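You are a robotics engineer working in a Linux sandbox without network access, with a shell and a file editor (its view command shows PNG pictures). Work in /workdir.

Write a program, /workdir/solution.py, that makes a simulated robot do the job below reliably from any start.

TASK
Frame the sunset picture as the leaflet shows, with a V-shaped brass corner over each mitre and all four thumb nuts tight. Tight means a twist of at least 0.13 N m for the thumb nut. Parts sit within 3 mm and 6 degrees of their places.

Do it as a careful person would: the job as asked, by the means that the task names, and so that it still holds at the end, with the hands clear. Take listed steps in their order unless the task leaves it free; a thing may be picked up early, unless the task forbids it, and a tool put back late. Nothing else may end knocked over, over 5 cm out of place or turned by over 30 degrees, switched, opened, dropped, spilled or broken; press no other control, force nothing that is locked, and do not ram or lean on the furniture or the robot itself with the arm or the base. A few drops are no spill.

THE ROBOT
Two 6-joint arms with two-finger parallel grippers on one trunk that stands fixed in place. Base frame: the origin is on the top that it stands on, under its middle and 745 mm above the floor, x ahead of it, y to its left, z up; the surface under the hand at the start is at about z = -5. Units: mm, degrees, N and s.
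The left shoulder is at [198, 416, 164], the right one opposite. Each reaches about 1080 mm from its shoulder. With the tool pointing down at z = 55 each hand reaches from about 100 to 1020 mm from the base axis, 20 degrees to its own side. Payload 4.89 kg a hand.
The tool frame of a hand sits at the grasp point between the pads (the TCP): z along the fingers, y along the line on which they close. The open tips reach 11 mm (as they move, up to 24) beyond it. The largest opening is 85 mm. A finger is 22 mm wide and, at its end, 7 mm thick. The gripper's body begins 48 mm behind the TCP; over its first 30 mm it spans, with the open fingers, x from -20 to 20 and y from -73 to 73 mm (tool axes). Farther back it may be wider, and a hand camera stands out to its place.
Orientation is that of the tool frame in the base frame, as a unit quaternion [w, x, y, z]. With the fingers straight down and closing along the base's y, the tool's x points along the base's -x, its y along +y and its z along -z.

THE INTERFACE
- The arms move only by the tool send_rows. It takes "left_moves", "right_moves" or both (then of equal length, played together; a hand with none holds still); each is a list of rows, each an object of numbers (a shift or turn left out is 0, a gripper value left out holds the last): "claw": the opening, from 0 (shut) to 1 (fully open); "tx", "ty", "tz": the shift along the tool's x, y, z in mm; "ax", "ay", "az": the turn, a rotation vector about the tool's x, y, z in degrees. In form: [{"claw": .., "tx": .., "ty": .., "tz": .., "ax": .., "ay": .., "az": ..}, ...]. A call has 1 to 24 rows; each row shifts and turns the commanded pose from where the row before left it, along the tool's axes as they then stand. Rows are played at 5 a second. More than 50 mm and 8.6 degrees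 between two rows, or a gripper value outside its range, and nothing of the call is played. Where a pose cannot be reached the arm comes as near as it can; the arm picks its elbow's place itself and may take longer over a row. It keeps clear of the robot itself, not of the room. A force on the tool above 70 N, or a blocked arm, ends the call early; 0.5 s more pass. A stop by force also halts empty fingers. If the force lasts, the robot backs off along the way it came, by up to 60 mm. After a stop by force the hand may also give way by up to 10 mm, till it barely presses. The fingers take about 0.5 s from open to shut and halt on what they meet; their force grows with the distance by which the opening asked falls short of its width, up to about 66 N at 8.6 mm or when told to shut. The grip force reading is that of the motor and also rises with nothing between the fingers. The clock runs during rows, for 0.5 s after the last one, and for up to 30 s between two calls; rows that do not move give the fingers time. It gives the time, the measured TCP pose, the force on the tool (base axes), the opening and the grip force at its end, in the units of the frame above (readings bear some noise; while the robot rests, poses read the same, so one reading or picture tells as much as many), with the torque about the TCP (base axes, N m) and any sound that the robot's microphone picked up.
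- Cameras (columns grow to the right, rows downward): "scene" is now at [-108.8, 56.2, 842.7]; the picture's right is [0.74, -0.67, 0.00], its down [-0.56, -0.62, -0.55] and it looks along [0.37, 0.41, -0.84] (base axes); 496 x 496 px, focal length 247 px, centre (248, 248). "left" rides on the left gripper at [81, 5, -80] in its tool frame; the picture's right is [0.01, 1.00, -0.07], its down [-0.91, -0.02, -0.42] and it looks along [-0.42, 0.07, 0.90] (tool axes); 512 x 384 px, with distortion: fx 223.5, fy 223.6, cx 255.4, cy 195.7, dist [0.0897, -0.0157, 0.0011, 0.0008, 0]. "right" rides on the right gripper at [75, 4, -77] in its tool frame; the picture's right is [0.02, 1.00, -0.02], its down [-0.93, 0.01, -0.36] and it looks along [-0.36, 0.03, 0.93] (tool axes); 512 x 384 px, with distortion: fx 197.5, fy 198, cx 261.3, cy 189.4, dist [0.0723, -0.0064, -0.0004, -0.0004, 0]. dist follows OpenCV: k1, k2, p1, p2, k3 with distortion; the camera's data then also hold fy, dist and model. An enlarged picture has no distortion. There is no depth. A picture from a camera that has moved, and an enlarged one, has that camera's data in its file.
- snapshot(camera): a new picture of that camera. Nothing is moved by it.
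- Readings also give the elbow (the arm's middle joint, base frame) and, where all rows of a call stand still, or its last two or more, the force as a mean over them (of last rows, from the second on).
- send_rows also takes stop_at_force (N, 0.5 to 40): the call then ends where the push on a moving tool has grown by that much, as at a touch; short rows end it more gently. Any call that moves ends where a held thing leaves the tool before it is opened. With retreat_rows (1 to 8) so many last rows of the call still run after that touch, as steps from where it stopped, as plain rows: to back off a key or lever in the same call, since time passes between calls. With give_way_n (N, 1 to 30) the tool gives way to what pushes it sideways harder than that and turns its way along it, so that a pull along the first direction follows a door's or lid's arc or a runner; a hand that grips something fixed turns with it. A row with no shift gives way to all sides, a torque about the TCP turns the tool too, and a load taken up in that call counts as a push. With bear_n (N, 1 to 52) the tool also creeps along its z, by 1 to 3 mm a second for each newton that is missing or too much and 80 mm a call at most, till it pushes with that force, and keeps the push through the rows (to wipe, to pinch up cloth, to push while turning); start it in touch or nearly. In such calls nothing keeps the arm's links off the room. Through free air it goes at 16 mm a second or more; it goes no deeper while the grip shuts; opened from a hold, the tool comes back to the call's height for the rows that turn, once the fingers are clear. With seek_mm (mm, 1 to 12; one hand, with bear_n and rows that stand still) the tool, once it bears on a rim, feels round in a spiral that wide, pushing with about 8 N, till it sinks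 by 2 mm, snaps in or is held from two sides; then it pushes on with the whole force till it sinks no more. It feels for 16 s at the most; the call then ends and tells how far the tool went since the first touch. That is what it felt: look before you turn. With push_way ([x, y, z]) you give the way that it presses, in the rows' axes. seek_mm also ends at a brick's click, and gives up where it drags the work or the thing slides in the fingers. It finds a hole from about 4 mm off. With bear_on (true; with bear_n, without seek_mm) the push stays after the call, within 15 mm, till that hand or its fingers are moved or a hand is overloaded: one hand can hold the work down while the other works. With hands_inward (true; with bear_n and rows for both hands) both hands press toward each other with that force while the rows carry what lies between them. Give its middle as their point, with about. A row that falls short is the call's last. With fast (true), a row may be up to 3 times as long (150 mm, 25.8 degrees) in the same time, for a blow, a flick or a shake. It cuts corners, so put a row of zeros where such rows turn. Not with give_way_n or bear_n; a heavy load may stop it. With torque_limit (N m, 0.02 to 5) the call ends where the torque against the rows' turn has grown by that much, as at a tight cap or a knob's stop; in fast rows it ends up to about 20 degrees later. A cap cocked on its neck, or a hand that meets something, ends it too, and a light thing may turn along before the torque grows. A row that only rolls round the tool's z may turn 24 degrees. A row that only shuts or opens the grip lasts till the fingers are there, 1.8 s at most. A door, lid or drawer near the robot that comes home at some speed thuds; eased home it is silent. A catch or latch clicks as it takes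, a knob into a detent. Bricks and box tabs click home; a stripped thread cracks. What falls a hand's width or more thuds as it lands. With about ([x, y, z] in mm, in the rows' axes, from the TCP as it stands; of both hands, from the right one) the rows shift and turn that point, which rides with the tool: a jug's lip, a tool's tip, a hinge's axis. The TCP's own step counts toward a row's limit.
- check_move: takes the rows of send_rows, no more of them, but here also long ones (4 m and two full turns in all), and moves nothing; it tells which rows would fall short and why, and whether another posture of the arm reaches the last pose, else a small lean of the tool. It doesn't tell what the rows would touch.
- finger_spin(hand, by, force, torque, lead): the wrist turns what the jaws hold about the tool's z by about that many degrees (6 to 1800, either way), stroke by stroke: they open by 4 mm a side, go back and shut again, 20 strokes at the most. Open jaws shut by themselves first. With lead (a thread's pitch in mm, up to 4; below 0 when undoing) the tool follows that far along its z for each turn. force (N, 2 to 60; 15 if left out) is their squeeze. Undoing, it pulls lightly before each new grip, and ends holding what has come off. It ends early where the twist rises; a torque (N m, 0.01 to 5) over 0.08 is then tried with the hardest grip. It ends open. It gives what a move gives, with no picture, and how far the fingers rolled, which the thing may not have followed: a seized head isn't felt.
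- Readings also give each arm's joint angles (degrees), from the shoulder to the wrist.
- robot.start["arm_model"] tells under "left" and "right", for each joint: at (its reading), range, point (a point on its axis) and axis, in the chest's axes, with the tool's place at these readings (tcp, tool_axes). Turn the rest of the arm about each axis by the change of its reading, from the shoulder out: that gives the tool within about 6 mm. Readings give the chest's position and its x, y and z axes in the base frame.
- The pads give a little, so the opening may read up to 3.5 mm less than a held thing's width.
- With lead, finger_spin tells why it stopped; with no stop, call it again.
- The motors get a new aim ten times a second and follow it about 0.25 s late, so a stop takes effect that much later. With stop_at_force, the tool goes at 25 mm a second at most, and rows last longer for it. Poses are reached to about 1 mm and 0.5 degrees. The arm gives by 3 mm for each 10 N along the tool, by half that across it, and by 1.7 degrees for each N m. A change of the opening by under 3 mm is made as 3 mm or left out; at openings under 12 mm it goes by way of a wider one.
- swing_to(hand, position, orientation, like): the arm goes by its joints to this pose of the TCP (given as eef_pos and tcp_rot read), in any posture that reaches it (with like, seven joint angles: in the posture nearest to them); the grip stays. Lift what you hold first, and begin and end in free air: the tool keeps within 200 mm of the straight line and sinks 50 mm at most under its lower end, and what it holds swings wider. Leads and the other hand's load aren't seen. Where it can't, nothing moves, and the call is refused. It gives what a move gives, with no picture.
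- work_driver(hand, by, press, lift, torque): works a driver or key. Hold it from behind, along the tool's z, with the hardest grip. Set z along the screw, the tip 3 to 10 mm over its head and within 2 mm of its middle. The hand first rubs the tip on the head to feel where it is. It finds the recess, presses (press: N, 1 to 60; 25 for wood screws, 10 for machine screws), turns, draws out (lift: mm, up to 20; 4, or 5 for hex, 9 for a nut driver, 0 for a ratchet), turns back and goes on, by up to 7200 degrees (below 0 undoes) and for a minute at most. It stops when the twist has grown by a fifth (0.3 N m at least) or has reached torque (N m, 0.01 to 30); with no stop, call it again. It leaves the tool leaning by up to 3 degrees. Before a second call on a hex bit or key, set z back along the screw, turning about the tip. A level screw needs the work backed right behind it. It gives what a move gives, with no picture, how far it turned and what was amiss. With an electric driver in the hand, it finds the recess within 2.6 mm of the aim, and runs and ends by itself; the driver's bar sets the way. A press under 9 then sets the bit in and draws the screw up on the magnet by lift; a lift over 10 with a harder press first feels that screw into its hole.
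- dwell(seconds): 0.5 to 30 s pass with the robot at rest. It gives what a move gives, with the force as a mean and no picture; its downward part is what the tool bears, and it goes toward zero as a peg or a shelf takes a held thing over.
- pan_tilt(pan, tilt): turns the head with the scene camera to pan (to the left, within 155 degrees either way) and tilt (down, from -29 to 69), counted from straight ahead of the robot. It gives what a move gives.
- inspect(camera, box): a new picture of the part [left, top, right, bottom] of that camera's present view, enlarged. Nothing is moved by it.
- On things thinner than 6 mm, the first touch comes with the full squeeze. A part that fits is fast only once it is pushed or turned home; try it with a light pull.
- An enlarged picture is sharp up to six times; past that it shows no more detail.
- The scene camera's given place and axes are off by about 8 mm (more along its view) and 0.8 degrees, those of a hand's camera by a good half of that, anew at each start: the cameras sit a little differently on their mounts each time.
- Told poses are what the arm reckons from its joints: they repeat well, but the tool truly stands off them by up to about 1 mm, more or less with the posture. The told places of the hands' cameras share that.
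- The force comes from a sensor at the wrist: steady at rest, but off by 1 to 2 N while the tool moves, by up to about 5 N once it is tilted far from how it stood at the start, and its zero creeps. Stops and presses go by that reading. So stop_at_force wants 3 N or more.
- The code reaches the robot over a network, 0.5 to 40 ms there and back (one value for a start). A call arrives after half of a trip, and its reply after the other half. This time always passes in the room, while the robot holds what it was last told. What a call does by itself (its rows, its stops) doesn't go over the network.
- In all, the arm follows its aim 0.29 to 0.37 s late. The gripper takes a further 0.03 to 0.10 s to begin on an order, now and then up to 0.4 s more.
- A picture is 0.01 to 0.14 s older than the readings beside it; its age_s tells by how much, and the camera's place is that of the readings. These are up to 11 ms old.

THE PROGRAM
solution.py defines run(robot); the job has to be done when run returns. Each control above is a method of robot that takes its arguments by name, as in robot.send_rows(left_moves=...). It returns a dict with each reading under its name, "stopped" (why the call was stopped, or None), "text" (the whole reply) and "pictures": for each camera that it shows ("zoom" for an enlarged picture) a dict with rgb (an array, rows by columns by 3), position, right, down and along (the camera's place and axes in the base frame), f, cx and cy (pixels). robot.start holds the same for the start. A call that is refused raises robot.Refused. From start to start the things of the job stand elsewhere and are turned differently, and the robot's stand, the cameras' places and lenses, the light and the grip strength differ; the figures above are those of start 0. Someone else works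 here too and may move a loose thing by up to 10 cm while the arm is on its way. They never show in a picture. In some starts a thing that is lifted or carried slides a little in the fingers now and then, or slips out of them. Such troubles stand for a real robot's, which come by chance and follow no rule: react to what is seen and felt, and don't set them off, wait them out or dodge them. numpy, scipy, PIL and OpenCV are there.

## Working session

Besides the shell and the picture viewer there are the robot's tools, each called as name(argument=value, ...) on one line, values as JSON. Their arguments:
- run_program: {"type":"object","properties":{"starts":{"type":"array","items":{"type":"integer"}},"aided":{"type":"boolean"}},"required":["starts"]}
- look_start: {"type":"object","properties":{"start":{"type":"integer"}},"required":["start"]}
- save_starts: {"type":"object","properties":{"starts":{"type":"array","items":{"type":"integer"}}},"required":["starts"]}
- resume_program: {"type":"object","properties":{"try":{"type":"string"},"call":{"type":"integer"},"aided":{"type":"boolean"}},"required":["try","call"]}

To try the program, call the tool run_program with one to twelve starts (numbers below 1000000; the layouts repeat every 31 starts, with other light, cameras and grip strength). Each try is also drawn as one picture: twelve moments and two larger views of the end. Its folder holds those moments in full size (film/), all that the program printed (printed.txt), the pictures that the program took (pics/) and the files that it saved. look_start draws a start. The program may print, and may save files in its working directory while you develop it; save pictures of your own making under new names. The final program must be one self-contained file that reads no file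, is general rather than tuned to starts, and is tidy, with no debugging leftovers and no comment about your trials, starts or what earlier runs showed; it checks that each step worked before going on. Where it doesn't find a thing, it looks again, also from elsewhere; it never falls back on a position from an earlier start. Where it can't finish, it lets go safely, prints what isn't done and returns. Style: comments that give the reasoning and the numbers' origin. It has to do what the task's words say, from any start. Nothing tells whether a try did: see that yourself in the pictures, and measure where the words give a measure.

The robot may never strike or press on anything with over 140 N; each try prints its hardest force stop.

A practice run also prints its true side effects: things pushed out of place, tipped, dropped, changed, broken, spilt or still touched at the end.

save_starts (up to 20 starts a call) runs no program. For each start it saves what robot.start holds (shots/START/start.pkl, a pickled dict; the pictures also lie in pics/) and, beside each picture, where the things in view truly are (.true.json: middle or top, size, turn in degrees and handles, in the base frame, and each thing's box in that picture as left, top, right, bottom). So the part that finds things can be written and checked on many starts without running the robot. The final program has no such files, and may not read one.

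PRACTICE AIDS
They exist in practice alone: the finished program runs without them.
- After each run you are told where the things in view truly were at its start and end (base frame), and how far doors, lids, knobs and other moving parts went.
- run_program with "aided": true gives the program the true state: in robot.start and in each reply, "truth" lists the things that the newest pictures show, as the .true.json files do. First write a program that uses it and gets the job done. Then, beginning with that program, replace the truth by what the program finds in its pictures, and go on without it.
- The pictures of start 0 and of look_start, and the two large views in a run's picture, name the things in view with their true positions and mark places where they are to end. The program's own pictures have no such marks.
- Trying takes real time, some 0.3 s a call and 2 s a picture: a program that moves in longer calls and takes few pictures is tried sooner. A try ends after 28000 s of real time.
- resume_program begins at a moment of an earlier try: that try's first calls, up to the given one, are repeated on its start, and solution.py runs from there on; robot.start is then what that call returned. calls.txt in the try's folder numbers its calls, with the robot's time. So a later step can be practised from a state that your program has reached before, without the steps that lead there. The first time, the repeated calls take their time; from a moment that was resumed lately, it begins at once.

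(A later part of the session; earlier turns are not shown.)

```bash
cd /workdir; cat src/c_camera.py src/d_parts.py
```

```text
# ---------------------------------------------------------------------------------------------------------------------
# Pictures

def told_pose(data):
    u, _, vt = np.linalg.svd(np.array([data['right'], data['down'], data['along']], float).T)
    pose = shift(*data['position'])
    pose[:3, :3] = u @ vt
    return pose


class Picture:
    """A picture with its camera. `hidden` lists convex bodies (corner points, base frame) that stand in the way."""

    def __init__(self, data, error=np.zeros(6), hidden=()):
        self.rgb = np.asarray(data['rgb'], np.float32)
        self.told = told_pose(data)
        self.pose = self.told @ motion(error)
        self.focal = np.array([data['f'], data.get('fy', data['f'])])
        self.centre = np.array([data['cx'], data['cy']]) - 0.5  # the told centre counts from the pixels' corners
        self.distortion = np.array(data.get('dist', np.zeros(5)), float)
        self.size = np.array(self.rgb.shape[1::-1])
        self.hidden = list(hidden)

    @property
    def place(self):
        return self.pose[:3, 3]

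    def clear(self):
        return self.open_view(margin=1).astype(np.float32)

    def project(self, points, pose=None):
        """Pixel places and depths of points. What lies behind or far beside the camera lands outside the picture."""
        local = apply(inverse(self.pose if pose is None else pose), points)
        depth = local[..., 2]
        x, y = local[..., 0] / np.maximum(depth, 1e-3), local[..., 1] / np.maximum(depth, 1e-3)
        r2 = np.minimum(x * x + y * y, 3.0)  # the lens formula folds back far outside the picture
        k1, k2, p1, p2, k3 = self.distortion
        gain = 1 + r2 * (k1 + r2 * (k2 + r2 * k3))
        xy = np.stack([x * gain + 2 * p1 * np.clip(x * y, -3, 3) + p2 * (r2 + 2 * np.minimum(x * x, 3)),
                       y * gain + 2 * p2 * np.clip(x * y, -3, 3) + p1 * (r2 + 2 * np.minimum(y * y, 3))], -1)
        return np.clip(xy * self.focal + self.centre, -2e4, 2e4), depth

    def colours(self, pixels, image=None):
        pixels = pixels.astype(np.float32)
        return cv2.remap(self.rgb if image is None else image, pixels[..., 0], pixels[..., 1], cv2.INTER_LINEAR,
                         borderMode=cv2.BORDER_REPLICATE)

    def open_view(self, more=(), margin=3):
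        """A mask of the pixels that no known body covers."""
        mask = np.ones(self.rgb.shape[:2], np.uint8)
        for body in [*self.hidden, *more]:
            pairs = np.array(list(itertools.combinations(body, 2)))
            points = (pairs[:, :1] + np.linspace(0, 1, 7)[:, None] * (pairs[:, 1:] - pairs[:, :1])).reshape(-1, 3)
            pixels, depth = self.project(points)
            if (depth > 5).sum() > 2:
                cv2.fillConvexPoly(mask, cv2.convexHull(np.round(pixels[depth > 5]).astype(np.int32)), 0)
        return cv2.erode(mask, np.ones((2 * margin + 1,) * 2, np.uint8), borderValue=0)


def gripper_bodies(tool, opening):
    """The fingers and their links as boxes, a little larger than they show in the hand's own pictures."""
    half, tip = opening / 2, tip_reach(opening)
    bodies = [box_corners((-40, -45, -140), (40, 45, -62))]
    for side in (-1, 1):
        bodies.append(box_corners((-12.5, side * (half - 1), tip - 42), (12.5, side * (half + 15), tip + 1)))
        bodies.append(np.r_[box_corners((-21, side * (half - 1), tip - 52), (21, side * (half + 34), tip - 32)),
                            box_corners((-21, side * 5, -80), (21, side * 76, -62))])
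    return [apply(tool, body) for body in bodies]


# ---------------------------------------------------------------------------------------------------------------------
# Fitting a part's outline to the edges in pictures

class Outline:
    """Points on a part's edges, each with the edge's direction, the way out of the face, and the wall below it."""

    def __init__(self, points=(), along=(), outward=(), wall=None):
        self.points, self.along, self.outward = (np.reshape(a, (-1, 3)).astype(float) for a in (points, along, outward))
        self.wall = np.zeros_like(self.points) + (0 if wall is None else wall)

    def columns(self):
        return self.points, self.along, self.outward, self.wall

    def __add__(self, other):
        return Outline(*(np.r_[a, b] for a, b in zip(self.columns(), other.columns())))

    def __getitem__(self, which):
        return Outline(*(column[which] for column in self.columns()))

    def moved(self, pose):
        return Outline(apply(pose, self.points), *(column @ pose[:3, :3].T for column in self.columns()[1:]))

    def solid(self):
        """With the walls' lower edges too: where a wall shows, that edge is the one against the background."""
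        walled = self[self.wall.any(1)]
        return self + Outline(walled.points + walled.wall, walled.along, walled.outward, -walled.wall)

    def scaled(self, scale, swell=0.0):
        return Outline(self.points * scale + swell * self.outward, self.along, self.outward, self.wall * scale)


def polygon(corners, z=0.0, wall=0.0, spacing=3.0):
    """The outline of a face that lies to the left of the way round these corners; they are left out themselves."""
    outline = Outline()
    for a, b in zip(corners, [*corners[1:], corners[0]]):
        a, b = np.r_[a, z], np.r_[b, z]
        length, along = np.linalg.norm(b - a), unit(b - a)
        steps = np.linspace(2, length - 2, max(6, int(length / spacing)))[:, None]
        outline += Outline(a + steps * along, [along] * len(steps), [[along[1], -along[0], 0]] * len(steps), [0, 0, -wall])
    return outline


def rectangle(a, b):
    return [(-a, -b), (a, -b), (a, b), (-a, b)]


def circle(x, y, z, radius, hole=False, count=16, wall=0.0):
    angles = np.arange(count) * 2 * np.pi / count
    radial = np.c_[np.cos(angles), np.sin(angles), np.zeros(count)]
    return Outline([x, y, z] + radius * radial, np.cross([0, 0, 1], radial), -radial if hole else radial, [0, 0, -wall])


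def find_edges(picture, outline, reach, mask):
    """Looks across the outline, `reach` mm to either side, for the first clear change from the face's own colour.

    Returns which points are in view, which of them found an edge, the edges' pixel places and their normals."""
    pixels, depth = picture.project(outline.points)
    along = unit(picture.project(outline.points + 0.3 * outline.along)[0] - pixels)
    normal = along[:, ::-1] * [1, -1]
    normal *= np.sign(np.sum(normal * (picture.project(outline.points + 0.3 * outline.outward)[0] - pixels), 1))[:, None]
    span = np.clip(reach * picture.focal[0] / np.maximum(depth, 20), 2, 40)
    # Where the wall below an edge shows, its two borders blur into one or are taken for each other: leave those out.
    wall = np.sum(normal * (picture.project(outline.points + outline.wall)[0] - pixels), 1)
    seen = (depth > 20) & (wall < 0.7)
    for side in (-1, 0, 1):
        at = np.clip(np.round(pixels + side * (np.minimum(span, 6) + 1)[:, None] * normal), 0, picture.size - 1).astype(int)
        seen &= mask[at[:, 1], at[:, 0]] > 0
    found = np.zeros(len(pixels), bool)
    if not seen.any():
        return seen, found, pixels, normal
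    widest = np.ceil(span[seen].max()) + 3
    steps = np.arange(-widest, widest + 0.1, 0.5)
    limit = span[seen, None]
    across = pixels[seen, None] + np.clip(steps, -limit - 3, limit + 3)[..., None] * normal[seen, None]
    profile = sum(picture.colours(across + k * along[seen, None]) for k in (-1.5, -0.5, 0.5, 1.5)) / 4
    profile = gaussian_filter1d(profile, 1.5, axis=1)
    slope = 2 * np.linalg.norm(np.gradient(profile, axis=1), axis=2)
    # A peak of the slope counts for less the more the colour has already changed 3 pixels before it.
    strayed = np.maximum.accumulate(np.linalg.norm(profile - profile[:, :1], axis=2), axis=1)
    strayed = np.pad(strayed, ((0, 0), (6, 0)))[:, :-6]
    score = slope * np.exp(-strayed / 25) * (slope == maximum_filter(slope, (1, 3))) * (np.abs(steps) <= limit)
    best, each = np.clip(score.argmax(1), 1, len(steps) - 2), np.arange(len(score))
    before, peak, after = (slope[each, best + k] for k in (-1, 0, 1))
    fraction = np.clip(0.5 * (before - after) / np.minimum(before - 2 * peak + after, -1e-6), -1, 1)
    found[seen] = score[each, best] > 2.5  # grey levels a pixel; the grain stays below that
    pixels[seen] += (steps[best] + 0.5 * fraction)[:, None] * normal[seen]
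    return seen, found, pixels, normal


def fit_edges(pictures, outline_at, start, spread, reaches, camera_at=None, hidden=(), tolerance=0.7):
    """Finds the numbers for which outline_at(numbers) lies on the pictures' edges.

    `spread` says how far each number is expected to be from `start`. The search narrows through `reaches` (mm).
    Returns the numbers, the share of the points in view that lie on an edge, and how many are in view."""
    start, spread = np.array(start, float), np.array(spread, float)
    numbers, masks = start.copy(), [picture.open_view(hidden) for picture in pictures]

    def misses(numbers):
        points, result = outline_at(numbers).points, []
        for picture, (_, found, pixels, normal) in zip(pictures, edges):
            at, depth = picture.project(points[found], camera_at and camera_at(picture, numbers))
            result.append(np.sum((at - pixels[found]) * normal[found], 1) * depth / picture.focal[0])
        return np.concatenate(result)

    for reach in reaches:
        if camera_at:
            for picture in pictures:
                picture.pose = camera_at(picture, numbers)
        edges = [find_edges(picture, outline_at(numbers), reach, mask) for picture, mask in zip(pictures, masks)]
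        # Neighbouring points err together, so a picture counts as 25 measurements however many points it has.
        weight = min(1, 25 * len(pictures) / (1 + sum(found.sum() for _, found, *_ in edges)))

        def residuals(numbers):
            miss = misses(numbers) * 5 / reach
            return np.r_[np.sign(miss) * np.sqrt(weight * np.log1p(miss * miss)), (numbers - start) / spread]

        numbers = least_squares(residuals, numbers, x_scale=spread, max_nfev=12).x
    in_view = sum(int(seen.sum()) for seen, *_ in edges)
    return numbers, np.sum(np.abs(misses(numbers)) < tolerance) / max(in_view, 1), in_view


def fit_pose(pictures, outline, pose, spread, reaches=(4, 2, 1), frame=None, hidden=(), tolerance=0.7):
    """Refines a part's pose by shifts and turns in `frame` (its own, if none is given), each within about `spread`.

    Blur makes bright parts look a little larger and dark ones smaller; a seventh number takes that up."""
    frame = pose if frame is None else frame
    within = inverse(frame) @ pose

    def outline_at(numbers):
        return outline.scaled(1, numbers[6]).moved(frame @ motion(numbers[:6]) @ within)

    numbers, share, count = fit_edges(pictures, outline_at, np.zeros(7), [*spread, 0.05], reaches, None, hidden, tolerance)
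    return frame @ motion(numbers[:6]) @ within, share, count


# ---------------------------------------------------------------------------------------------------------------------
# The parts. Sizes were measured from calibrated close-ups, for a 200 x 150 picture; a kit is these times one scale.

PANEL = (119.0, 94.0, 13.0)  # half length, half width, thickness
SHEET = (100.0, 75.0)  # half length and half width of picture, spacer, mount and pane; the pins leave 0.5 mm round them
THICKNESS = {'picture': 3.0, 'spacer': 5.0, 'mount': 3.0, 'pane': 3.0}
LEVEL = {'picture': 0.0, 'spacer': 3.0, 'mount': 8.0, 'pane': 11.0}  # of each sheet's underside over the panel
PRINT = (83.0, 58.0)  # the sunset, inside the picture's white margin
RACK_HALF, RACK_HEIGHT, SLOT_GAP = 50.0, 26.0, 45.0  # the rack in which picture and pane stand
BAR = {'spacer': 12.0, 'mount': 24.0}  # from the outer edge to the window
STUD = (103.0, 78.0, 35.5)  # place and height of a threaded stud; a pin stands 32 mm from it along either side
PIN_GAP, PIN_HEIGHT = 32.0, 27.0  # the pins taper from 5 to 2 mm at the top, so they catch what is within 1.7 mm
RAIL_HALF = {'long rail': 118.5, 'short rail': 93.5}
RAIL_OUT, RAIL_IN, RAIL_HEIGHT, RAIL_LIP = 16.0, 10.0, 22.0, 8.0  # the holes' line to the outer and the inner edge
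LEG_HALF, LEG_END, BRASS = 8.75, 43.75, 4.0  # a corner's leg: half its width, knee hole to its end, thickness
NUT_RADIUS, NUT_HEIGHT, DOME = 9.4, 13.5, (8.6, 11.0)  # the dome: its rim's radius and height
RACK_FLOOR = 6.0  # the height of the slots' bottom
LEAFLET_SLOPE = 54.0  # degrees from the level; it is 400 to 440 mm wide and up to 280 high


def shape_of(kind):
    """A part's outline and the boxes (low and high corner) that hold it, in its own frame.

    That frame lies in the underside: in the middle for the sheets and a nut, between the holes of a rail (y outward),
    in the knee hole of a corner (legs along -x and -y). The panel's lies in its top."""
    if kind == 'panel':
        a, b, thickness = PANEL
        studs = [((x - 3, y - 3, 0), (x + 3, y + 3, STUD[2])) for x, y in rectangle(*STUD[:2])]
        pins = [((x - 3, y - 3, 0), (x + 3, y + 3, PIN_HEIGHT))
                for x, y in rectangle(STUD[0] - PIN_GAP, STUD[1]) + rectangle(STUD[0], STUD[1] - PIN_GAP)]
        return polygon(rectangle(a, b), 0, thickness), [((-a, -b, -thickness), (a, b, 0)), *studs, *pins]
    if kind in THICKNESS:
        (a, b), top = SHEET, THICKNESS[kind]
        outline = polygon(rectangle(a, b), top, top)
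        if kind == 'picture':
            outline += polygon(rectangle(*PRINT)[::-1], top)
        if kind not in BAR:
            return outline, [((-a, -b, 0), (a, b, top))]
        c, d = a - BAR[kind], b - BAR[kind]
        return (outline + polygon(rectangle(c, d)[::-1], top, top),
                [((-a, -b, 0), (a, -d, top)), ((-a, d, 0), (a, b, top)),
                 ((-a, -b, 0), (-c, b, top)), ((c, -b, 0), (a, b, top))])
    if kind in RAIL_HALF:
        half, inner = RAIL_HALF[kind], RAIL_HALF[kind] - RAIL_OUT - RAIL_IN
        corners = [(half, RAIL_OUT), (-half, RAIL_OUT), (-inner, -RAIL_IN), (inner, -RAIL_IN)]
        outline = polygon(corners, RAIL_HEIGHT, RAIL_LIP, 2.0)
        notch = half + 0.5 - RAIL_OUT  # where the stud passes through the mitre
        outline = outline[np.hypot(np.abs(outline.points[:, 0]) - notch, outline.points[:, 1]) > 5]
        for side in (-1, 1):
            outline += circle(side * (notch - PIN_GAP), 0, RAIL_HEIGHT, 2.7, hole=True)
        return outline, [((-inner - 6, -RAIL_IN, 0), (inner + 6, RAIL_OUT, RAIL_HEIGHT)),
                         ((-half, 3, 0), (half, RAIL_OUT, RAIL_HEIGHT))]
    if kind == 'corner':
        w, e = LEG_HALF, LEG_END
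        outline = polygon([(w, w), (-e, w), (-e, -w), (-w, -w), (-w, -e), (w, -e)], BRASS, BRASS, 1.5)
        for x, y in ((0, 0), (-PIN_GAP, 0), (0, -PIN_GAP)):
            outline += circle(x, y, BRASS, 3.25, hole=True)
        return outline, [((-e, -w, 0), (w, w, BRASS)), ((-w, -e, 0), (w, w, BRASS))]
    r = NUT_RADIUS
    rim = circle(0, 0, DOME[1], DOME[0], count=48, wall=DOME[1])
    rim.wall += (r - DOME[0]) * rim.outward
    return rim.solid(), [((-r, -r, 0), (r, r, NUT_HEIGHT))]


class Part:
    def __init__(self, kind, pose, scale):
        self.kind, self.pose, self.scale = kind, pose, scale
        self.seat = None  # its pose on the panel, once it is there
        self.nominal, self.nominal_boxes = shape_of(kind)

    @property
    def outline(self):
        return self.nominal.scaled(self.scale)

    @property
    def boxes(self):
        return np.array(self.nominal_boxes, float) * self.scale

    def bodies(self, pose=None):
        return [apply(self.pose if pose is None else pose, box_corners(*box)) for box in self.boxes]

    def hull(self):
        """Points all over the part, in its own frame, no more than 40 mm apart."""
        grids = [[np.linspace(a, b, 2 + int((b - a) / 40)) for a, b in zip(*box)] for box in self.boxes]
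        return np.concatenate([np.array(list(itertools.product(*grid))) for grid in grids])

    def distance(self, points):
        local = apply(inverse(self.pose), points)
        return np.min([box_distance(local, *box) for box in self.boxes], axis=0)


def box_distance(points, low, high):
    beyond = np.maximum(low - points, points - high)
    return np.linalg.norm(np.maximum(beyond, 0), axis=-1) + np.minimum(beyond.max(-1), 0)


def finger_points(opening):
    """Points on the fingers and their links in the tool frame: 22 mm wide, 7 mm thick at the end, then spreading."""
    profile = [(0, 0), (7, 0), (9, 10), (12, 22), (16, 36), (28, 48), (38, 62)]
    return np.array([(x, side * (opening / 2 + out), tip_reach(opening) - up)
                     for x in (-11, -4, 4, 11) for side in (-1, 1) for out, up in profile])
```

```bash
cd /workdir; cat src/e_cell.py src/f_calib.py src/g_sheets.py
```

```text
# ---------------------------------------------------------------------------------------------------------------------
# The cell: what is known of the room, and moves through it

POLE = [((0, 0, z), 55) for z in (0, 40)] + [((-0.17 * z, 0, z), 40) for z in range(80, 880, 40)]  # the head's stand
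PARKED = (330.0, 430.0)  # a waiting hand's distance from its base, and its height
CARRY = 68.0  # over the table; clears the finished frame, which is 53 mm high


class Cell:
    def __init__(self, robot):
        self.robot = robot
        self.readings = dict(robot.start)
        self.left, self.right = Arm(self, 'left'), Arm(self, 'right')
        self.table = -5.0  # as told, until it is measured
        self.scale = 1.0
        self.parts = []
        self.panel = None
        self.leaflet = None  # the pose of the middle of its foot, x toward the wall
        self.leaflet_half = 260.0  # half its width, with room for error until it is measured
        self.part = None  # the one that is being handled
        self.carry = 230.0  # the least height of a way; it clears the upright sheets until these are found

    def call(self, name, **arguments):
        reply = getattr(self.robot, name)(**arguments)
        self.readings.update(reply)
        return reply

    def other(self, arm):
        return self.right if arm is self.left else self.left

    def loose(self, *kinds):
        return [part for part in self.parts if part.seat is None and (not kinds or part.kind in kinds)]

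    def seated(self, *kinds):
        return [part for part in self.parts if part.seat is not None and (not kinds or part.kind in kinds)]

    # Pictures

    def look(self, arm, at=None, picture=None):
        """A picture from a hand; with `at` (points) an enlarged one of where they lie in an earlier picture."""
        if at is None:
            data = self.call('snapshot', camera=arm.name)['pictures'][arm.name]
            arm.note_mount(data)
        else:
            pixels = np.clip(picture.project(np.reshape(at, (-1, 3)))[0], 0, picture.size - 1)
            low, high = pixels.min(0), pixels.max(0)
            half = np.clip(((high - low + 16) / picture.size).max(), 1 / 6, 1) * picture.size / 2  # sharp up to 6 times
            middle = np.clip((low + high) / 2, half, picture.size - half)
            box = np.r_[middle - half, middle + half].astype(int).tolist()
            data = self.call('inspect', camera=arm.name, box=box)['pictures']['zoom']
        return Picture(data, arm.camera_error, gripper_bodies(arm.pose, arm.opening))

    # Clearance

    def leaflet_distance(self, points):
        x, y, z = np.moveaxis(apply(inverse(self.leaflet), points), -1, 0)
        slope = np.radians(LEAFLET_SLOPE)
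        wedge = np.maximum.reduce([np.cos(slope) * z - np.sin(slope) * x, np.abs(y) - self.leaflet_half, z - 285])
        return np.minimum(wedge, 185 - x)  # the wall is just behind its top

    def room_distance(self, points):
        """How far points are from the leaflet, the wall behind it, the head's stand and the sheets in the rack."""
        distance = np.min([np.linalg.norm(points - centre, axis=1) - radius for centre, radius in POLE], axis=0)
        if self.leaflet is not None:
            distance = np.minimum(distance, self.leaflet_distance(points))
        for part in self.loose('picture', 'pane'):
            if part is not self.part:
                distance = np.minimum(distance, part.distance(points))
        return distance

    def clearance(self, arm, joints, load=None, parked=False):
        """The least room that the arm, and what it holds, has to the room and to the other arm (once it is parked)."""
        centres, radii, link = arm.chain.spheres(joints), arm.chain.radii, arm.chain.link
        other = self.other(arm)
        theirs = other.chain.spheres(other.parking if parked else other.joints)
        gaps = [np.min(self.room_distance(centres[link > 0]) - radii[link > 0]),
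                np.min(self.room_distance(centres[link == 0]) - radii[link == 0]) + 10,  # these radii are generous
                np.min(np.linalg.norm(centres[:, None] - theirs, axis=2) - radii[:, None] - other.chain.radii) - 15,
                np.min((centres[:, 2] - radii)[(link > 0) & (link < 5)]) - self.table - 55]
        load = np.r_[arm.load if load is None else load, [[0, 0, 15]]]
        points = apply(arm.chain.forward(joints), load)
        own = link < 3
        gaps.append(np.min(np.linalg.norm(centres[link == 5, None] - centres[link < 2], axis=2)
                           - radii[link == 5, None] - radii[link < 2]))
        gaps.append(np.min(np.linalg.norm(points[:, None] - np.r_[centres[own], theirs], axis=2)
                           - np.r_[radii[own], other.chain.radii]))
        gaps.append(np.min(self.room_distance(points)) + 10)
        return min(gaps)

    def ease(self, arm, pose, load=None):
        """How comfortable a pose is: its clearance in mm or its slack in degrees, whichever is less; 30 is plenty."""
        joints = arm.chain.solve(pose)
        return -99.0 if joints is None else min(self.clearance(arm, joints, load, True), 3 * arm.chain.slack(joints), 30)

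    # Ways

    def lowest(self, arm, pose):
        return apply(pose, np.r_[arm.load, [[0, 0, 24]]])[:, 2].min()

    def way(self, arm, goal, height, straight, radius):
        """Joint angles along a way: up to `height` (of the lowest point carried), out to `radius` from the arm's base,
        across in a straight line or by the joints, and in and down to the goal."""
        chain = arm.chain
        tops = [shift(z=max(0, self.table + height - self.lowest(arm, pose))) @ pose for pose in (arm.aim, goal)]
        spokes = [(pose[:3, 3] - chain.base)[:2] for pose in tops]
        ends = [shift(*unit(spoke) * max(0, radius - np.linalg.norm(spoke))) @ top for spoke, top in zip(spokes, tops)]
        path = [chain.follow(arm.aim, arm.joints)]

        def extend(a, b):
            count = int(max(apart(a, b)[0] / 40, apart(a, b)[1] / 8)) + 1
            for i in range(count if apart(a, b)[0] + apart(a, b)[1] > 0.5 else 0):
                if path[-1] is not None:
                    path.append(chain.follow(between(a, b, (i + 1) / count), path[-1]))

        extend(arm.aim, tops[0])
        extend(tops[0], ends[0])
        if straight:
            extend(*ends)
        else:
            first, last = path[-1], chain.solve(ends[1])
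            if first is None or last is None:
                return None
            poses = [chain.forward(first + share * (last - first)) for share in np.linspace(0, 1, 9)]
            length, angle = np.sum([apart(a, b) for a, b in zip(poses, poses[1:])], axis=0)
            count = int(max(length / 42, angle / 7.8)) + 1
            for share in np.arange(1, count + 1) / count:
                joints = first + share * (last - first)
                pose = chain.forward(joints)  # the joints' way may sag: keep it up
                path.append(chain.follow(shift(z=max(0, self.table + height - self.lowest(arm, pose))) @ pose, joints))
        extend(ends[1], tops[1])
        extend(tops[1], goal)
        return None if any(joints is None or chain.slack(joints) < -3 for joints in path[1:]) else path

    def travel(self, arm, goal, opening=None):
        """Takes the lowest way to the goal that keeps 20 mm clear of everything, or as clear as its ends are."""
        joints = arm.chain.solve(goal)
        if joints is None:
            raise Trouble(f'the {arm.name} arm does not reach {goal[:3, 3].round()}')
        wanted = min(20, self.clearance(arm, arm.joints) - 2, self.clearance(arm, joints) - 2)
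        ways = []
        for height, radius, straight in itertools.product((CARRY, 130, 200, 300), (0, 340), (True, False)):
            path = self.way(arm, goal, max(height, self.carry), straight, radius)
            if path is None:
                continue
            if len(path) == 1:
                path.append(joints)
            gap = min(self.clearance(arm, joints) for joints in path[1:])
            if gap > min(wanted, 3):
                ways.append((gap, [arm.chain.forward(joints) for joints in path[1:-1]] + [goal]))
                if gap >= wanted:
                    break
        if not ways:
            raise Trouble(f'the {arm.name} arm finds no clear way to {goal[:3, 3].round()}')
        poses = max(ways, key=lambda way: way[0])[1]
        if len(arm.load):  # start and stop gently with a part in the hand
            poses = [between(arm.aim, poses[0], 0.3), *poses[:-1], between(([arm.aim] + poses)[-2], goal, 0.7), goal]
        stopped = arm.play(poses, opening)
        distance, angle = apart(arm.pose, goal)
        if stopped or distance > 6 or angle > 3:
            arm.reset_aim()
            raise Trouble(f'the {arm.name} arm stopped {distance:.0f} mm short of {goal[:3, 3].round()}: {stopped}')

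    def draw_in(self, arm):
        """Straight back toward its base and up: the one move that is safe before the room is known."""
        away = unit((arm.aim[:3, 3] - arm.chain.base)[:2])
        goal = lying(*(arm.chain.base[:2] + PARKED[0] * away), PARKED[1], yaw_of(arm.aim @ DOWN)) @ DOWN
        arm.line(goal, 45, opening=85)
        arm.parking = arm.joints

    def choose_parking(self, arm):
        """An arm waits drawn in, and swung outward as far as the wall lets it: 120 degrees take even its shoulder,
        which sticks out sideways, out of the other arm's way."""
        side, azimuth = (1 if arm is self.left else -1), self.heading(arm, arm.pose[:3, 3])
        for swing in np.arange(side * azimuth, 125, 5):
            joints = arm.chain.solve(lying(*arm.chain.base[:2], PARKED[1], side * swing) @ shift(x=PARKED[0]) @ DOWN)
            if np.min(self.room_distance(arm.chain.spheres(joints)) - arm.chain.radii) < 110:
                break
            arm.parking = joints

    def park(self, arm):
        if np.abs(arm.joints - arm.parking).max() > 3:
            self.travel(arm, arm.chain.forward(arm.parking), opening=85)

    def view_pose(self, arm, point, height, yaw, lean=0.0):
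        """The tool pose from which the camera, this high over a point, shows it 10 degrees over the picture's middle:
        the fingers take up the picture's lower part. At a lean of 15 degrees the point is straight below the camera."""
        tool = turn('z', yaw) @ turn('y', lean) @ DOWN
        camera = tool @ arm.mount
        sight = camera[:3, :3] @ [0, -0.174, 0.985]
        return shift(*(point - camera[:3, 3] + sight * height / sight[2])) @ tool

    def heading(self, arm, point):
        """The yaw at which the hand's camera is on the side of the arm's own base."""
        return np.degrees(np.arctan2(*(point - arm.chain.base)[1::-1]))


# ---------------------------------------------------------------------------------------------------------------------
# Measuring the panel, and the hand cameras against it

def frame_outline(cell):
    """The edges that show where the panel is, in its frame: its own, and those of the rails that cover them."""
    outline = cell.panel.outline
    for rail in cell.seated(*RAIL_HALF):
        local = apply(inverse(rail.seat), outline.points)
        outline = outline[local[:, 1] < -RAIL_IN * cell.scale - 8]
    for rail in cell.seated(*RAIL_HALF):
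        edges = rail.outline
        outline += edges[(np.abs(edges.outward[:, 1]) > 0.99) & (edges.wall[:, 2] < 0)].moved(rail.seat)
    return outline


def set_panel(cell, pose):
    cell.panel.pose = pose
    for part in cell.seated():
        part.pose = pose @ part.seat


def calibrate(cell, arm):
    """Finds how the hand's camera truly sits, together with the panel's pose and the kit's scale.

    Turned views fix the camera's place across the tool, leaning ones its place along it, and near and far ones the
    scale. Then a touch on the panel ties the finger tips' height to the camera's."""
    centre = cell.panel.pose[:3, 3]
    heading = cell.heading(arm, centre)
    wishes = [(0, 0, 400, 0), (0, 22, 230, 0), (70, 0, 260, 60), (100, 22, 280, 0), (0, -18, 290, -70), (-80, 12, 260, 0)]
    pictures = []
    for yaw, lean, distance, aside in wishes:
        point = centre + apply(turn('z', heading + yaw), [0, aside, 0])
        poses = [cell.view_pose(arm, point, distance + up, heading + yaw + more, lean * part)
                 for part, up, more in itertools.product((1, 0.5, 0), (0, 60), (0, -25, 25))]
        pose = next((pose for pose in poses if cell.ease(arm, pose) > 15), None)
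        if pose is not None:
            cell.travel(arm, pose, opening=85)
            arm.rest(1)
            pictures.append(cell.look(arm))
    first = not (cell.left.calibrated or cell.right.calibrated)
    nominal, guess = frame_outline(cell).scaled(1 / cell.scale), cell.panel.pose

    def outline_at(numbers):
        return nominal.scaled(numbers[10], numbers[11]).moved(guess @ lying(*numbers[6:10]))

    numbers, share, _ = fit_edges(
        pictures, outline_at, [*arm.camera_error, 0, 0, 0, 0, cell.scale, 0],
        [5, 5, 5, 0.5, 0.5, 0.5, 8, 8, 6, 3, 0.03 if first else 1e-4, 0.05], (12, 7, 4, 2, 1.2, 1),
        camera_at=lambda picture, numbers: picture.told @ motion(numbers[:6]))
    log('calibration', arm.name, len(pictures), numbers, share)
    if len(pictures) < 4 or share < 0.75:
        raise Trouble(f'the {arm.name} camera could not be measured against the panel')
    arm.camera_error, arm.calibrated = numbers[:6], True
    cell.scale = numbers[10]
    for part in [cell.panel, *cell.parts]:
        part.scale = cell.scale
    set_panel(cell, guess @ lying(*numbers[6:10]))
    cell.table = cell.panel.pose[2, 3] - PANEL[2] * cell.scale
    if not cell.seated():
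        arm.drop = -feel_height(cell, arm, (0, 0), 0.0)
        log('drop', arm.drop)


def feel_height(cell, arm, place, expected, above=10.0):
    """Touches the frame at a place (panel frame) with shut fingers; returns the height there less the expected one."""
    point = apply(cell.panel.pose, [*place, expected])
    tool = lying(*point, cell.heading(arm, point)) @ shift(z=tip_reach(0)) @ DOWN
    cell.travel(arm, shift(z=above) @ tool, opening=0)
    arm.rest(1)
    arm.lower(shift(z=-6) @ tool, force=3, step=2)
    height = arm.pose[2, 3] - tool[2, 3]
    arm.rise(20)
    return height

# ---------------------------------------------------------------------------------------------------------------------
# Picture and pane. They stand upright and can only be held by their top edge, but the gripper is too thick to lay them
# flat. So the foot is set down against the far pins, and the sheet is let down leaning on the lower finger.

LEAN = 55.0  # degrees from the level; the wrist then stays well over the table
BITE = 18.0  # of the fingers over the top edge
OVERHANG = 58.0  # of the sheet's end toward the camera, which stands 75 to 81 out and so sees the foot's corner


def edge_grip(part, end, overhang=OVERHANG):
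    """The tool's pose on a sheet's top (+y) edge, near its +x or -x end."""
    a, b = np.array(SHEET) * part.scale
    thickness = THICKNESS[part.kind] * part.scale
    return (shift(end * (a - overhang), b - BITE + tip_reach(thickness), thickness / 2)
            @ turn('x', 90) @ turn('z', 90 - 90 * end))


def leaning(part, seat, angle, gap):
    """A sheet's pose when it is tipped up about its -y edge, that edge being `gap` short of its place."""
    b = SHEET[1] * part.scale
    return seat @ shift(y=gap - b) @ turn('x', angle) @ shift(y=b)


def foot_corner(picture, tool, part):
    """How far from the tool's axis the held sheet's foot ends, or None if that doesn't show.

    The camera sees the sheet edge-on, as a wedge whose tip is this corner; the background there has to be plain."""
    depth = tip_reach(3) - BITE + 2 * SHEET[1] * part.scale
    xs, ys = OVERHANG + np.arange(-26, 22, 0.25), np.arange(-3, 3.1, 0.25)
    grid = np.stack([*np.meshgrid(xs, ys), np.full((len(ys), len(xs)), depth)], -1)
    strips = cv2.blur(picture.colours(picture.project(apply(tool, grid))[0]), (1, 9))[4:-4]
    slope = 4 * np.linalg.norm(gaussian_filter1d(strips, 2, axis=1, order=1), axis=2).max(0)  # grey levels a mm
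    peaks = np.flatnonzero((slope == maximum_filter(slope, 9)) & (slope > max(8, 0.4 * slope.max())))
    log('peaks', xs[peaks], slope[peaks], np.median(slope))
    return xs[peaks[-1]] if len(peaks) else None


def let_down(arm, part, seat):
    """Opens the fingers and lowers the leaning sheet on the lower one, which then draws out from under it."""
    length, thickness = 2 * SHEET[1] * part.scale, THICKNESS[part.kind] * part.scale
    opening = 38.0  # the upper finger then clears the sheet when it lies flat
    way, normal = (np.array([0, np.cos(np.radians(angle)), np.sin(np.radians(angle))]) for angle in (LEAN, LEAN + 90))

    def tool_at(angle, gap, bite):
        edge = apply(leaning(part, np.eye(4), angle, gap), [0, length / 2, 0])
        place = edge + (tip_reach(opening) - bite) * way + opening / 2 * normal
        pose = inverse(seat) @ start
        pose[1:3, 3] = place[1:]
        return seat @ pose

    start = arm.aim
    arm.play([start] * 3, opening)
    first = LEAN - np.degrees((opening - thickness) / 2 / length)
    # The foot slides on to the far pins as the sheet comes down; the near edge passes the pins' tips at 10 degrees.
    arm.play([tool_at(angle, thickness * np.sin(np.radians(angle)), np.interp(angle, (7, 20, first), (6, 12, BITE - 2)))
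              for angle in np.r_[np.linspace(first, 16, 9)[1:], 13, 11, 9, 7]])
    log('leaning', arm.force)
    short = arm.lower(tool_at(2, 0, 5), force=3, step=3)
    log('tip short', short, 'tip height', apply(inverse(seat) @ arm.pose, finger_points(opening))[:, 2].min())
    out = shift(*seat[:3, 1])[:3, 3]
    arm.play([shift(*(k * out + [0, 0, 1])) @ arm.aim for k in (0, 2, 4, 6, 8, 10)])
    arm.line(arm.aim @ shift(z=-50))


def lay_sheet(cell, arm, part):
    s = cell.scale
    flips = [np.eye(4)] + [shift(z=THICKNESS['pane'] * s) @ turn('y', 180)] * (part.kind == 'pane')
    plans = []
    for flip, end, yaw in itertools.product(flips, (1, -1), (0, 180)):
        grip, seat = edge_grip(part, end), lying(0, 0, LEVEL[part.kind] * s, yaw)
        place = cell.panel.pose @ seat
        poses = [part.pose @ flip @ grip, *(leaning(part, place, angle, 3) @ grip for angle in (90, LEAN))]
        poses.append(shift(*(apply(place, [0, SHEET[1] * s, 0]) - apply(poses[-1], [0, 0, 24]))) @ poses[-1])
        eases = [cell.ease(arm, pose) for pose in poses]
        log(end, yaw, np.round(eases))
        plans.append((min(eases) + 0.01 * np.mean(eases), flip, end, seat))
    ease, flip, end, seat = max(plans, key=lambda plan: plan[0])
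    if ease < 0:
        raise Trouble(f'the {part.kind} cannot be brought to the panel')
    part.pose = part.pose @ flip
    grip = edge_grip(part, end)
    tool = part.pose @ grip
    cell.travel(arm, shift(z=BITE + 25) @ tool, opening=30)
    arm.lower(tool, force=5, step=5)
    arm.grip(0)
    log('opening', arm.opening, arm.force)
    arm.rise(35, 8)
    arm.load = apply(inverse(grip), part.hull())
    log('opening', arm.opening, arm.force)

    gap = 12 * s + 1.5 * s
    upright = leaning(part, cell.panel.pose @ seat, 90, gap) @ grip
    cell.travel(arm, shift(z=45) @ upright @ shift(x=-35))
    arm.rest(1)
    picture = cell.look(arm)
    corner = apply(arm.pose @ inverse(grip), [end * SHEET[0] * s, -SHEET[1] * s, 0])
    zoom = cell.look(arm, corner + box_corners((-25, -25, 0), (25, 25, 0)), picture)
    overhang = foot_corner(zoom, arm.pose, part)
    pose, share, count = fit_pose([picture], frame_outline(cell), cell.panel.pose, (3, 3, 1e-3, 1e-3, 1e-3, 1.5))
    log('panel', six_of(inverse(cell.panel.pose) @ pose), share, count)
    set_panel(cell, pose)
    grip = edge_grip(part, end, overhang)
    place = cell.panel.pose @ seat
    gap = THICKNESS[part.kind] * s * np.sin(np.radians(LEAN)) + 1
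    goal = leaning(part, place, LEAN, gap) @ grip
    arm.play([shift(z=45) @ leaning(part, place, angle, gap + 25) @ grip for angle in np.linspace(90, LEAN, 7)[1:]])
    arm.settle(goal @ shift(z=-45))
    arm.line(goal @ shift(z=-10), 10)
    short = arm.lower(goal @ shift(z=4), force=3, step=2)
    log('foot short', short - 4, six_of(inverse(goal) @ arm.pose))
    arm.load = np.zeros((0, 3))
    let_down(arm, part, place)
    part.seat, part.pose = seat, place
```

```bash
cd /workdir; cat src/h_flat.py
```

```text
# ---------------------------------------------------------------------------------------------------------------------
# The parts that lie flat: they are taken from above and lowered straight onto their seats

HOVER = 55.0  # a carried part's underside over the panel (nominal), clear of the studs


def seats_of(kind, scale):
    """The places for a kind of part on the panel. Each entry lists the turns in which the part fits there."""
    if kind in THICKNESS:
        return [[lying(0, 0, LEVEL[kind] * scale, yaw) for yaw in (0, 180)]]
    if kind in RAIL_HALF:
        yaws, out = ((0, 180), STUD[1]) if kind == 'long rail' else ((90, 270), STUD[0])
        return [[turn('z', yaw) @ shift(y=out * scale)] for yaw in yaws]
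    studs = zip(rectangle(STUD[0] * scale, STUD[1] * scale), (180, 270, 0, 90))
    if kind == 'corner':
        return [[lying(x, y, RAIL_HEIGHT * scale, yaw)] for (x, y), yaw in studs]
    return [[lying(x, y, (RAIL_HEIGHT + BRASS) * scale, yaw + more) for more in range(0, 360, 30)] for (x, y), yaw in studs]


def grips_of(part):
    """The width that the fingers close on, and the tool's poses on the part, each with a cost."""
    s, kind = part.scale, part.kind
    if kind in BAR:  # across the middle of a long side; the tips reach a little under it
        width, low = BAR[kind] * s, {'spacer': -1.0, 'mount': -2.0}[kind]
        places = [(lying(x, side * (SHEET[1] * s - width / 2), 0, yaw), abs(x) / 10)
                  for side in (-1, 1) for x in (0, -20, 20) for yaw in (0, 180)]
    elif kind in RAIL_HALF:  # by its lip, so that the inner finger stays over the pane
        width, low = (RAIL_OUT + RAIL_IN) * s, (RAIL_HEIGHT - RAIL_LIP) * s + 1.5
        places = [(lying(x, (RAIL_OUT - RAIL_IN) / 2 * s, 0, yaw), abs(x) / 5) for x in (0, -20, 20) for yaw in (0, 180)]
    elif kind == 'corner':  # across a leg, with the knee toward the camera
        width, low, out = 2 * LEG_HALF * s, -0.3, LEG_HALF * s + 17
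        places = [(lying(-out, 0, 0, 180), 0), (lying(0, -out, 0, 270), 0)]
    else:
        width, low = 2 * NUT_RADIUS * s, 4.0
        places = [(lying(0, 0, 0, yaw), 0) for yaw in range(0, 360, 30)]
    return width, [(shift(z=low + tip_reach(width)) @ place @ DOWN, cost) for place, cost in places]


def finger_room(cell, part, tool, opening):
    points = apply(tool, finger_points(opening))
    return min([other.distance(points).min() for other in [cell.panel, *cell.parts] if other is not part], default=99)


def free_seats(cell, kind):
    taken = [part.seat[:2, 3] for part in cell.seated(kind)]
    return [turns for turns in seats_of(kind, cell.scale)
            if not any(np.linalg.norm(turns[0][:2, 3] - place) < 20 for place in taken)]


def plan_flat(cell, arm, part):
    """The best grip and seat for this arm, with a mark that is below zero where it won't do."""
    width, grips = grips_of(part)
    plans = []
    for grip, cost in grips:
        load = apply(inverse(grip), part.hull())
        tool = part.pose @ grip
        take = min(cell.ease(arm, tool), cell.ease(arm, shift(z=60) @ tool), 4 * finger_room(cell, part, tool, width + 8))
        for turns in free_seats(cell, part.kind):
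            for seat in turns[:1] if part.kind == 'nut' else turns:
                put = cell.ease(arm, cell.panel.pose @ shift(z=10) @ seat @ grip, load)
                plans.append((min(take, put) + 0.01 * (take + put) - cost, grip, seat))
    return max(plans, key=lambda plan: plan[0])


def track_panel(cell, pictures, hidden=()):
    pose, share, count = fit_pose(pictures, frame_outline(cell), cell.panel.pose, (3, 3, 0.5, 1e-3, 1e-3, 1.5), hidden=hidden)
    log('panel', six_of(inverse(cell.panel.pose) @ pose)[[0, 1, 2, 5]], share, count)
    pose[2, 3] = cell.panel.pose[2, 3]
    set_panel(cell, pose)
    return share, count


def look_at(cell, arm, part):
    """A picture of a part, enlarged if the part is a small one, and the plain picture."""
    arm.rest(1)
    picture = cell.look(arm)
    if part.kind in ('corner', 'nut'):
        return cell.look(arm, np.concatenate(part.bodies())[:, None] + box_corners((-8, -8, 0), (8, 8, 0)), picture), picture
    return picture, picture


def take_flat(cell, arm, part):
    centre = apply(part.pose, part.boxes.mean((0, 1)))
    if part.kind in BAR:
        pictures = []
        for yaw, aside in ((0, -45), (0, 45)):
            heading = cell.heading(arm, centre)
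            cell.travel(arm, shift(*apply(part.pose, [aside, 0, 0]) - part.pose[:3, 3]) @ cell.view_pose(arm, centre, 230, heading + yaw), 85)
            pictures.append(look_at(cell, arm, part)[0])
        pose, share, count = fit_pose(pictures, part.outline, part.pose, (5, 5, 4, 4, 4, 3), (10, 6, 3, 1.5, 1))
        log(part.kind, six_of(inverse(part.pose) @ pose), share, count)
        part.pose = pose
    mark, grip, seat = plan_flat(cell, arm, part)
    log('plan', mark, P(grip), P(seat))
    width = grips_of(part)[0]
    above = {'corner': 25, 'nut': 35}.get(part.kind, 50)
    cell.travel(arm, shift(z=above) @ part.pose @ grip, 85 if part.kind in ('corner', 'nut') else width + 30)
    picture = look_at(cell, arm, part)[0]
    if refresh(cell, part):
        return take_flat(cell, arm, part)
    spread = (3, 3, 1e-3, 1e-3, 1e-3, 1e-3 if part.kind == 'nut' else 3)
    pose, share, count = fit_pose([picture], part.outline, part.pose, spread, (5, 3, 1.5, 1))
    log(part.kind, six_of(inverse(part.pose) @ pose), share, count)
    part.pose = pose
    tool = part.pose @ grip
    arm.line(tool @ shift(z=-16), opening=width + 10)
    short = arm.lower(tool, force=4, step=4)
    if short:
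        arm.line(arm.aim @ shift(z=-0.3))
    arm.rest(1)
    grip = grip @ shift(*(inverse(tool) @ arm.pose)[:3, 3] * [1, 0, 1])  # the fingers centre the part
    arm.grip(width - 4 if part.kind in BAR else 0)
    log('short', short, 'opening', arm.opening, width, arm.reading('grip_force'), arm.force)
    arm.play([shift(z=up) @ arm.aim for up in (3, 8, 16, 28, 45)])
    log('opening', arm.opening, arm.force)
    arm.load = apply(inverse(grip), part.hull())
    return grip, seat, width


def overlook(cell, arm, tool):
    """A tool pose (panel frame) drawn inward till the camera is well over the panel and sees its edges all round."""
    camera = (tool @ arm.mount)[:2, 3]
    return cell.panel.pose @ shift(*(np.clip(camera, (-65, -40), (65, 40)) - camera)) @ tool


def find_stud(cell, arm, place):
    """Where a stud's tip is, from straight above it: errors in heights then don't matter. None if it doesn't show."""
    s = cell.scale
    tip = apply(cell.panel.pose, [*place, STUD[2] * s])
    arm.rest(1)
    picture = cell.look(arm)
    zoom = cell.look(arm, tip, picture)
    steps = np.arange(-9, 9.01, 0.1)
    grid = tip + np.stack([*np.meshgrid(steps, steps), np.zeros((len(steps),) * 2)], -1)
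    image = zoom.colours(zoom.project(grid)[0])
    DEBUG.append(image)
    grey = cv2.GaussianBlur(np.log(image.mean(2) + 20), (0, 0), 1.5)
    gx, gy = cv2.Sobel(grey, -1, 1, 0), cv2.Sobel(grey, -1, 0, 1)
    gain = 1 / (np.hypot(gx, gy) + 0.1)
    score = 0
    for radius in (1.5 * s, 2.5 * s):
        for angle in np.arange(32) * np.pi / 16:
            c, d = np.cos(angle), np.sin(angle)
            radial = (np.abs(gx * c + gy * d) - np.abs(gy * c - gx * d)) * gain
            score = score + np.roll(radial, (-round(10 * radius * d), -round(10 * radius * c)), (0, 1)) / 64
    score = cv2.GaussianBlur(score, (0, 0), 1)[40:-40, 40:-40]
    row, column = np.unravel_index(score.argmax(), score.shape)
    log('stud', grid[40 + row, 40 + column] - tip, score.max())
    return grid[40 + row, 40 + column], picture


def from_tool(arm, picture):
    """The picture with its camera placed in the tool's frame, in which a held part stands still."""
    picture, back = copy.copy(picture), inverse(arm.pose)
    picture.pose, picture.hidden = back @ picture.pose, [apply(back, body) for body in picture.hidden]
    return picture


def aim_flat(cell, arm, part, grip, seat):
    """Carries the part over its seat, measuring the panel on the way, and the part in the fingers."""
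    hover = shift(z=HOVER * cell.scale - seat[2, 3]) @ seat @ grip
    if part.kind in ('corner', 'nut'):
        cell.travel(arm, cell.panel.pose @ shift(*seat[:2, 3] - (hover @ arm.mount)[:2, 3]) @ hover)
        tip, picture = find_stud(cell, arm, seat[:2, 3])
        set_panel(cell, shift(*(tip - apply(cell.panel.pose, seat[:3, 3]))[:2]) @ cell.panel.pose)
        part.pose = arm.pose @ inverse(grip)
        close = cell.look(arm, np.concatenate(part.bodies())[:, None] + box_corners((-8, -8, 0), (8, 8, 0)), picture)
    else:
        cell.travel(arm, overlook(cell, arm, hover))
        part.pose = arm.pose @ inverse(grip)
        close, picture = look_at(cell, arm, part)
        track_panel(cell, [picture], part.bodies())
    pictures = [from_tool(arm, close)]
    arm.line(cell.panel.pose @ shift(z=-10) @ hover, 20)
    part.pose = arm.pose @ inverse(grip)
    pictures.append(from_tool(arm, look_at(cell, arm, part)[0]))
    fingers = shift(z=tip_reach(arm.opening) - 3)
    roll = 1.0 if part.kind in BAR else 0.1
    spread = (0.5, 0.3, 0.2, 1e-3, 1e-3, 1e-3) if part.kind == 'nut' else (0.5, 0.3, 0.2, roll, 0.15, 0.15)
    pose, share, count = fit_pose(pictures, part.outline if part.kind == 'nut' else part.outline.solid(), inverse(grip), spread, (2.5, 1.5, 1), frame=fingers)
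    log('in hand', six_of(inverse(fingers) @ pose @ grip @ fingers), share, count)
    return inverse(pose)


def put_flat(cell, arm, part):
    grip, seat, width = take_flat(cell, arm, part)
    grip = aim_flat(cell, arm, part, grip, seat)
    s = cell.scale
    goal = cell.panel.pose @ seat @ grip
    if part.kind == 'nut':
        return screw_nut(cell, arm, part, goal, seat)
    if part.kind in RAIL_HALF:
        out = (cell.panel.pose @ seat)[:3, 1]
        goal = shift(*(BIAS[0] * (cell.panel.pose @ seat)[:3, 0])) @ goal
        arm.line(shift(*(7 * out + [0, 0, 27 * s])) @ goal, 15)
        arm.lower(shift(*(7 * out + [0, 0, 16.5 * s])) @ goal, 3, 3)
        for d in (4, 3, 2, 1, 0):
            arm.play([shift(*(d * out + [0, 0, 16.5 * s])) @ goal] * 3)
            log('in', d, six_of(inverse(goal) @ arm.pose), arm.force, arm.torque)
    else:
        arm.settle(shift(z=(STUD[2] + 3) * s - seat[2, 3]) @ goal)
    log('settled', six_of(inverse(goal) @ arm.pose), arm.force)
    for force in (8, 12, 16):
        arm.lower(shift(z=goal[2, 3] - 2 - arm.aim[2, 3]) @ arm.aim, force, step=3)
        short = arm.pose[2, 3] - goal[2, 3]
        log('short', short, six_of(inverse(goal) @ arm.pose), arm.force)
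        if short < 2:
            break
    arm.load = np.zeros((0, 3))
    arm.grip(width + 8)
    arm.rise(35, 12)
    part.seat, part.pose = seat, cell.panel.pose @ seat


def screw_nut(cell, arm, part, goal, seat):
    s = cell.scale
    width = 2 * NUT_RADIUS * s
    goal = goal @ shift(x=BIAS[0])
    arm.settle(shift(z=(STUD[2] + 3) * s - seat[2, 3]) @ goal)
    log('settled', six_of(inverse(goal) @ arm.pose), arm.force)
    short = arm.lower(goal, force=4, step=2)
    log('short', short, six_of(inverse(goal) @ arm.pose), arm.force)
    for radius in (0.3, 1.2, 2.2):
        arm.wiggle(radius, 4)
        log('wiggle', radius, six_of(inverse(goal) @ arm.pose), arm.force)
        arm.rest(2)
        log('   rest', six_of(inverse(goal) @ arm.pose), arm.force)
        if arm.pose[2, 3] - goal[2, 3] < 8.6:
            break
    else:
        return
    arm.load = np.zeros((0, 3))
    part.seat, part.pose = seat, cell.panel.pose @ seat
    way = np.sign(arm.chain.axes[5] @ arm.chain.tool[:3, 2])
    for stroke in range(14):
        zero = arm.torque[2]
        stopped = arm.roll(166 - way * arm.joints[5], torque_limit=0.08)
        log('stroke', stroke, stopped, six_of(inverse(goal) @ arm.pose), arm.force, arm.torque, arm.opening)
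        if stopped:
            arm.grip(width + 8)
            zero = arm.torque[2]
            arm.grip(0)
            for step in range(15):
                arm.play([arm.aim @ turn('z', 2)] * 2)
                log('  twist', arm.torque[2] - zero, arm.joints[5])
                if arm.torque[2] - zero > 0.3:
                    break
            cell.look(arm); tell_truth('nut', 'panel')
            if step < 14:
                break
        arm.grip(width + 8)
        arm.roll(-166 - way * arm.joints[5])
        arm.play([arm.aim @ shift(z=0.8 * s * 332 / 360)] * 2, opening=width - 2)
        if stroke % 2 == 0:
            cell.look(arm); tell_truth('nut', 'panel')
    arm.grip(width + 8)
    arm.rise(40)
```

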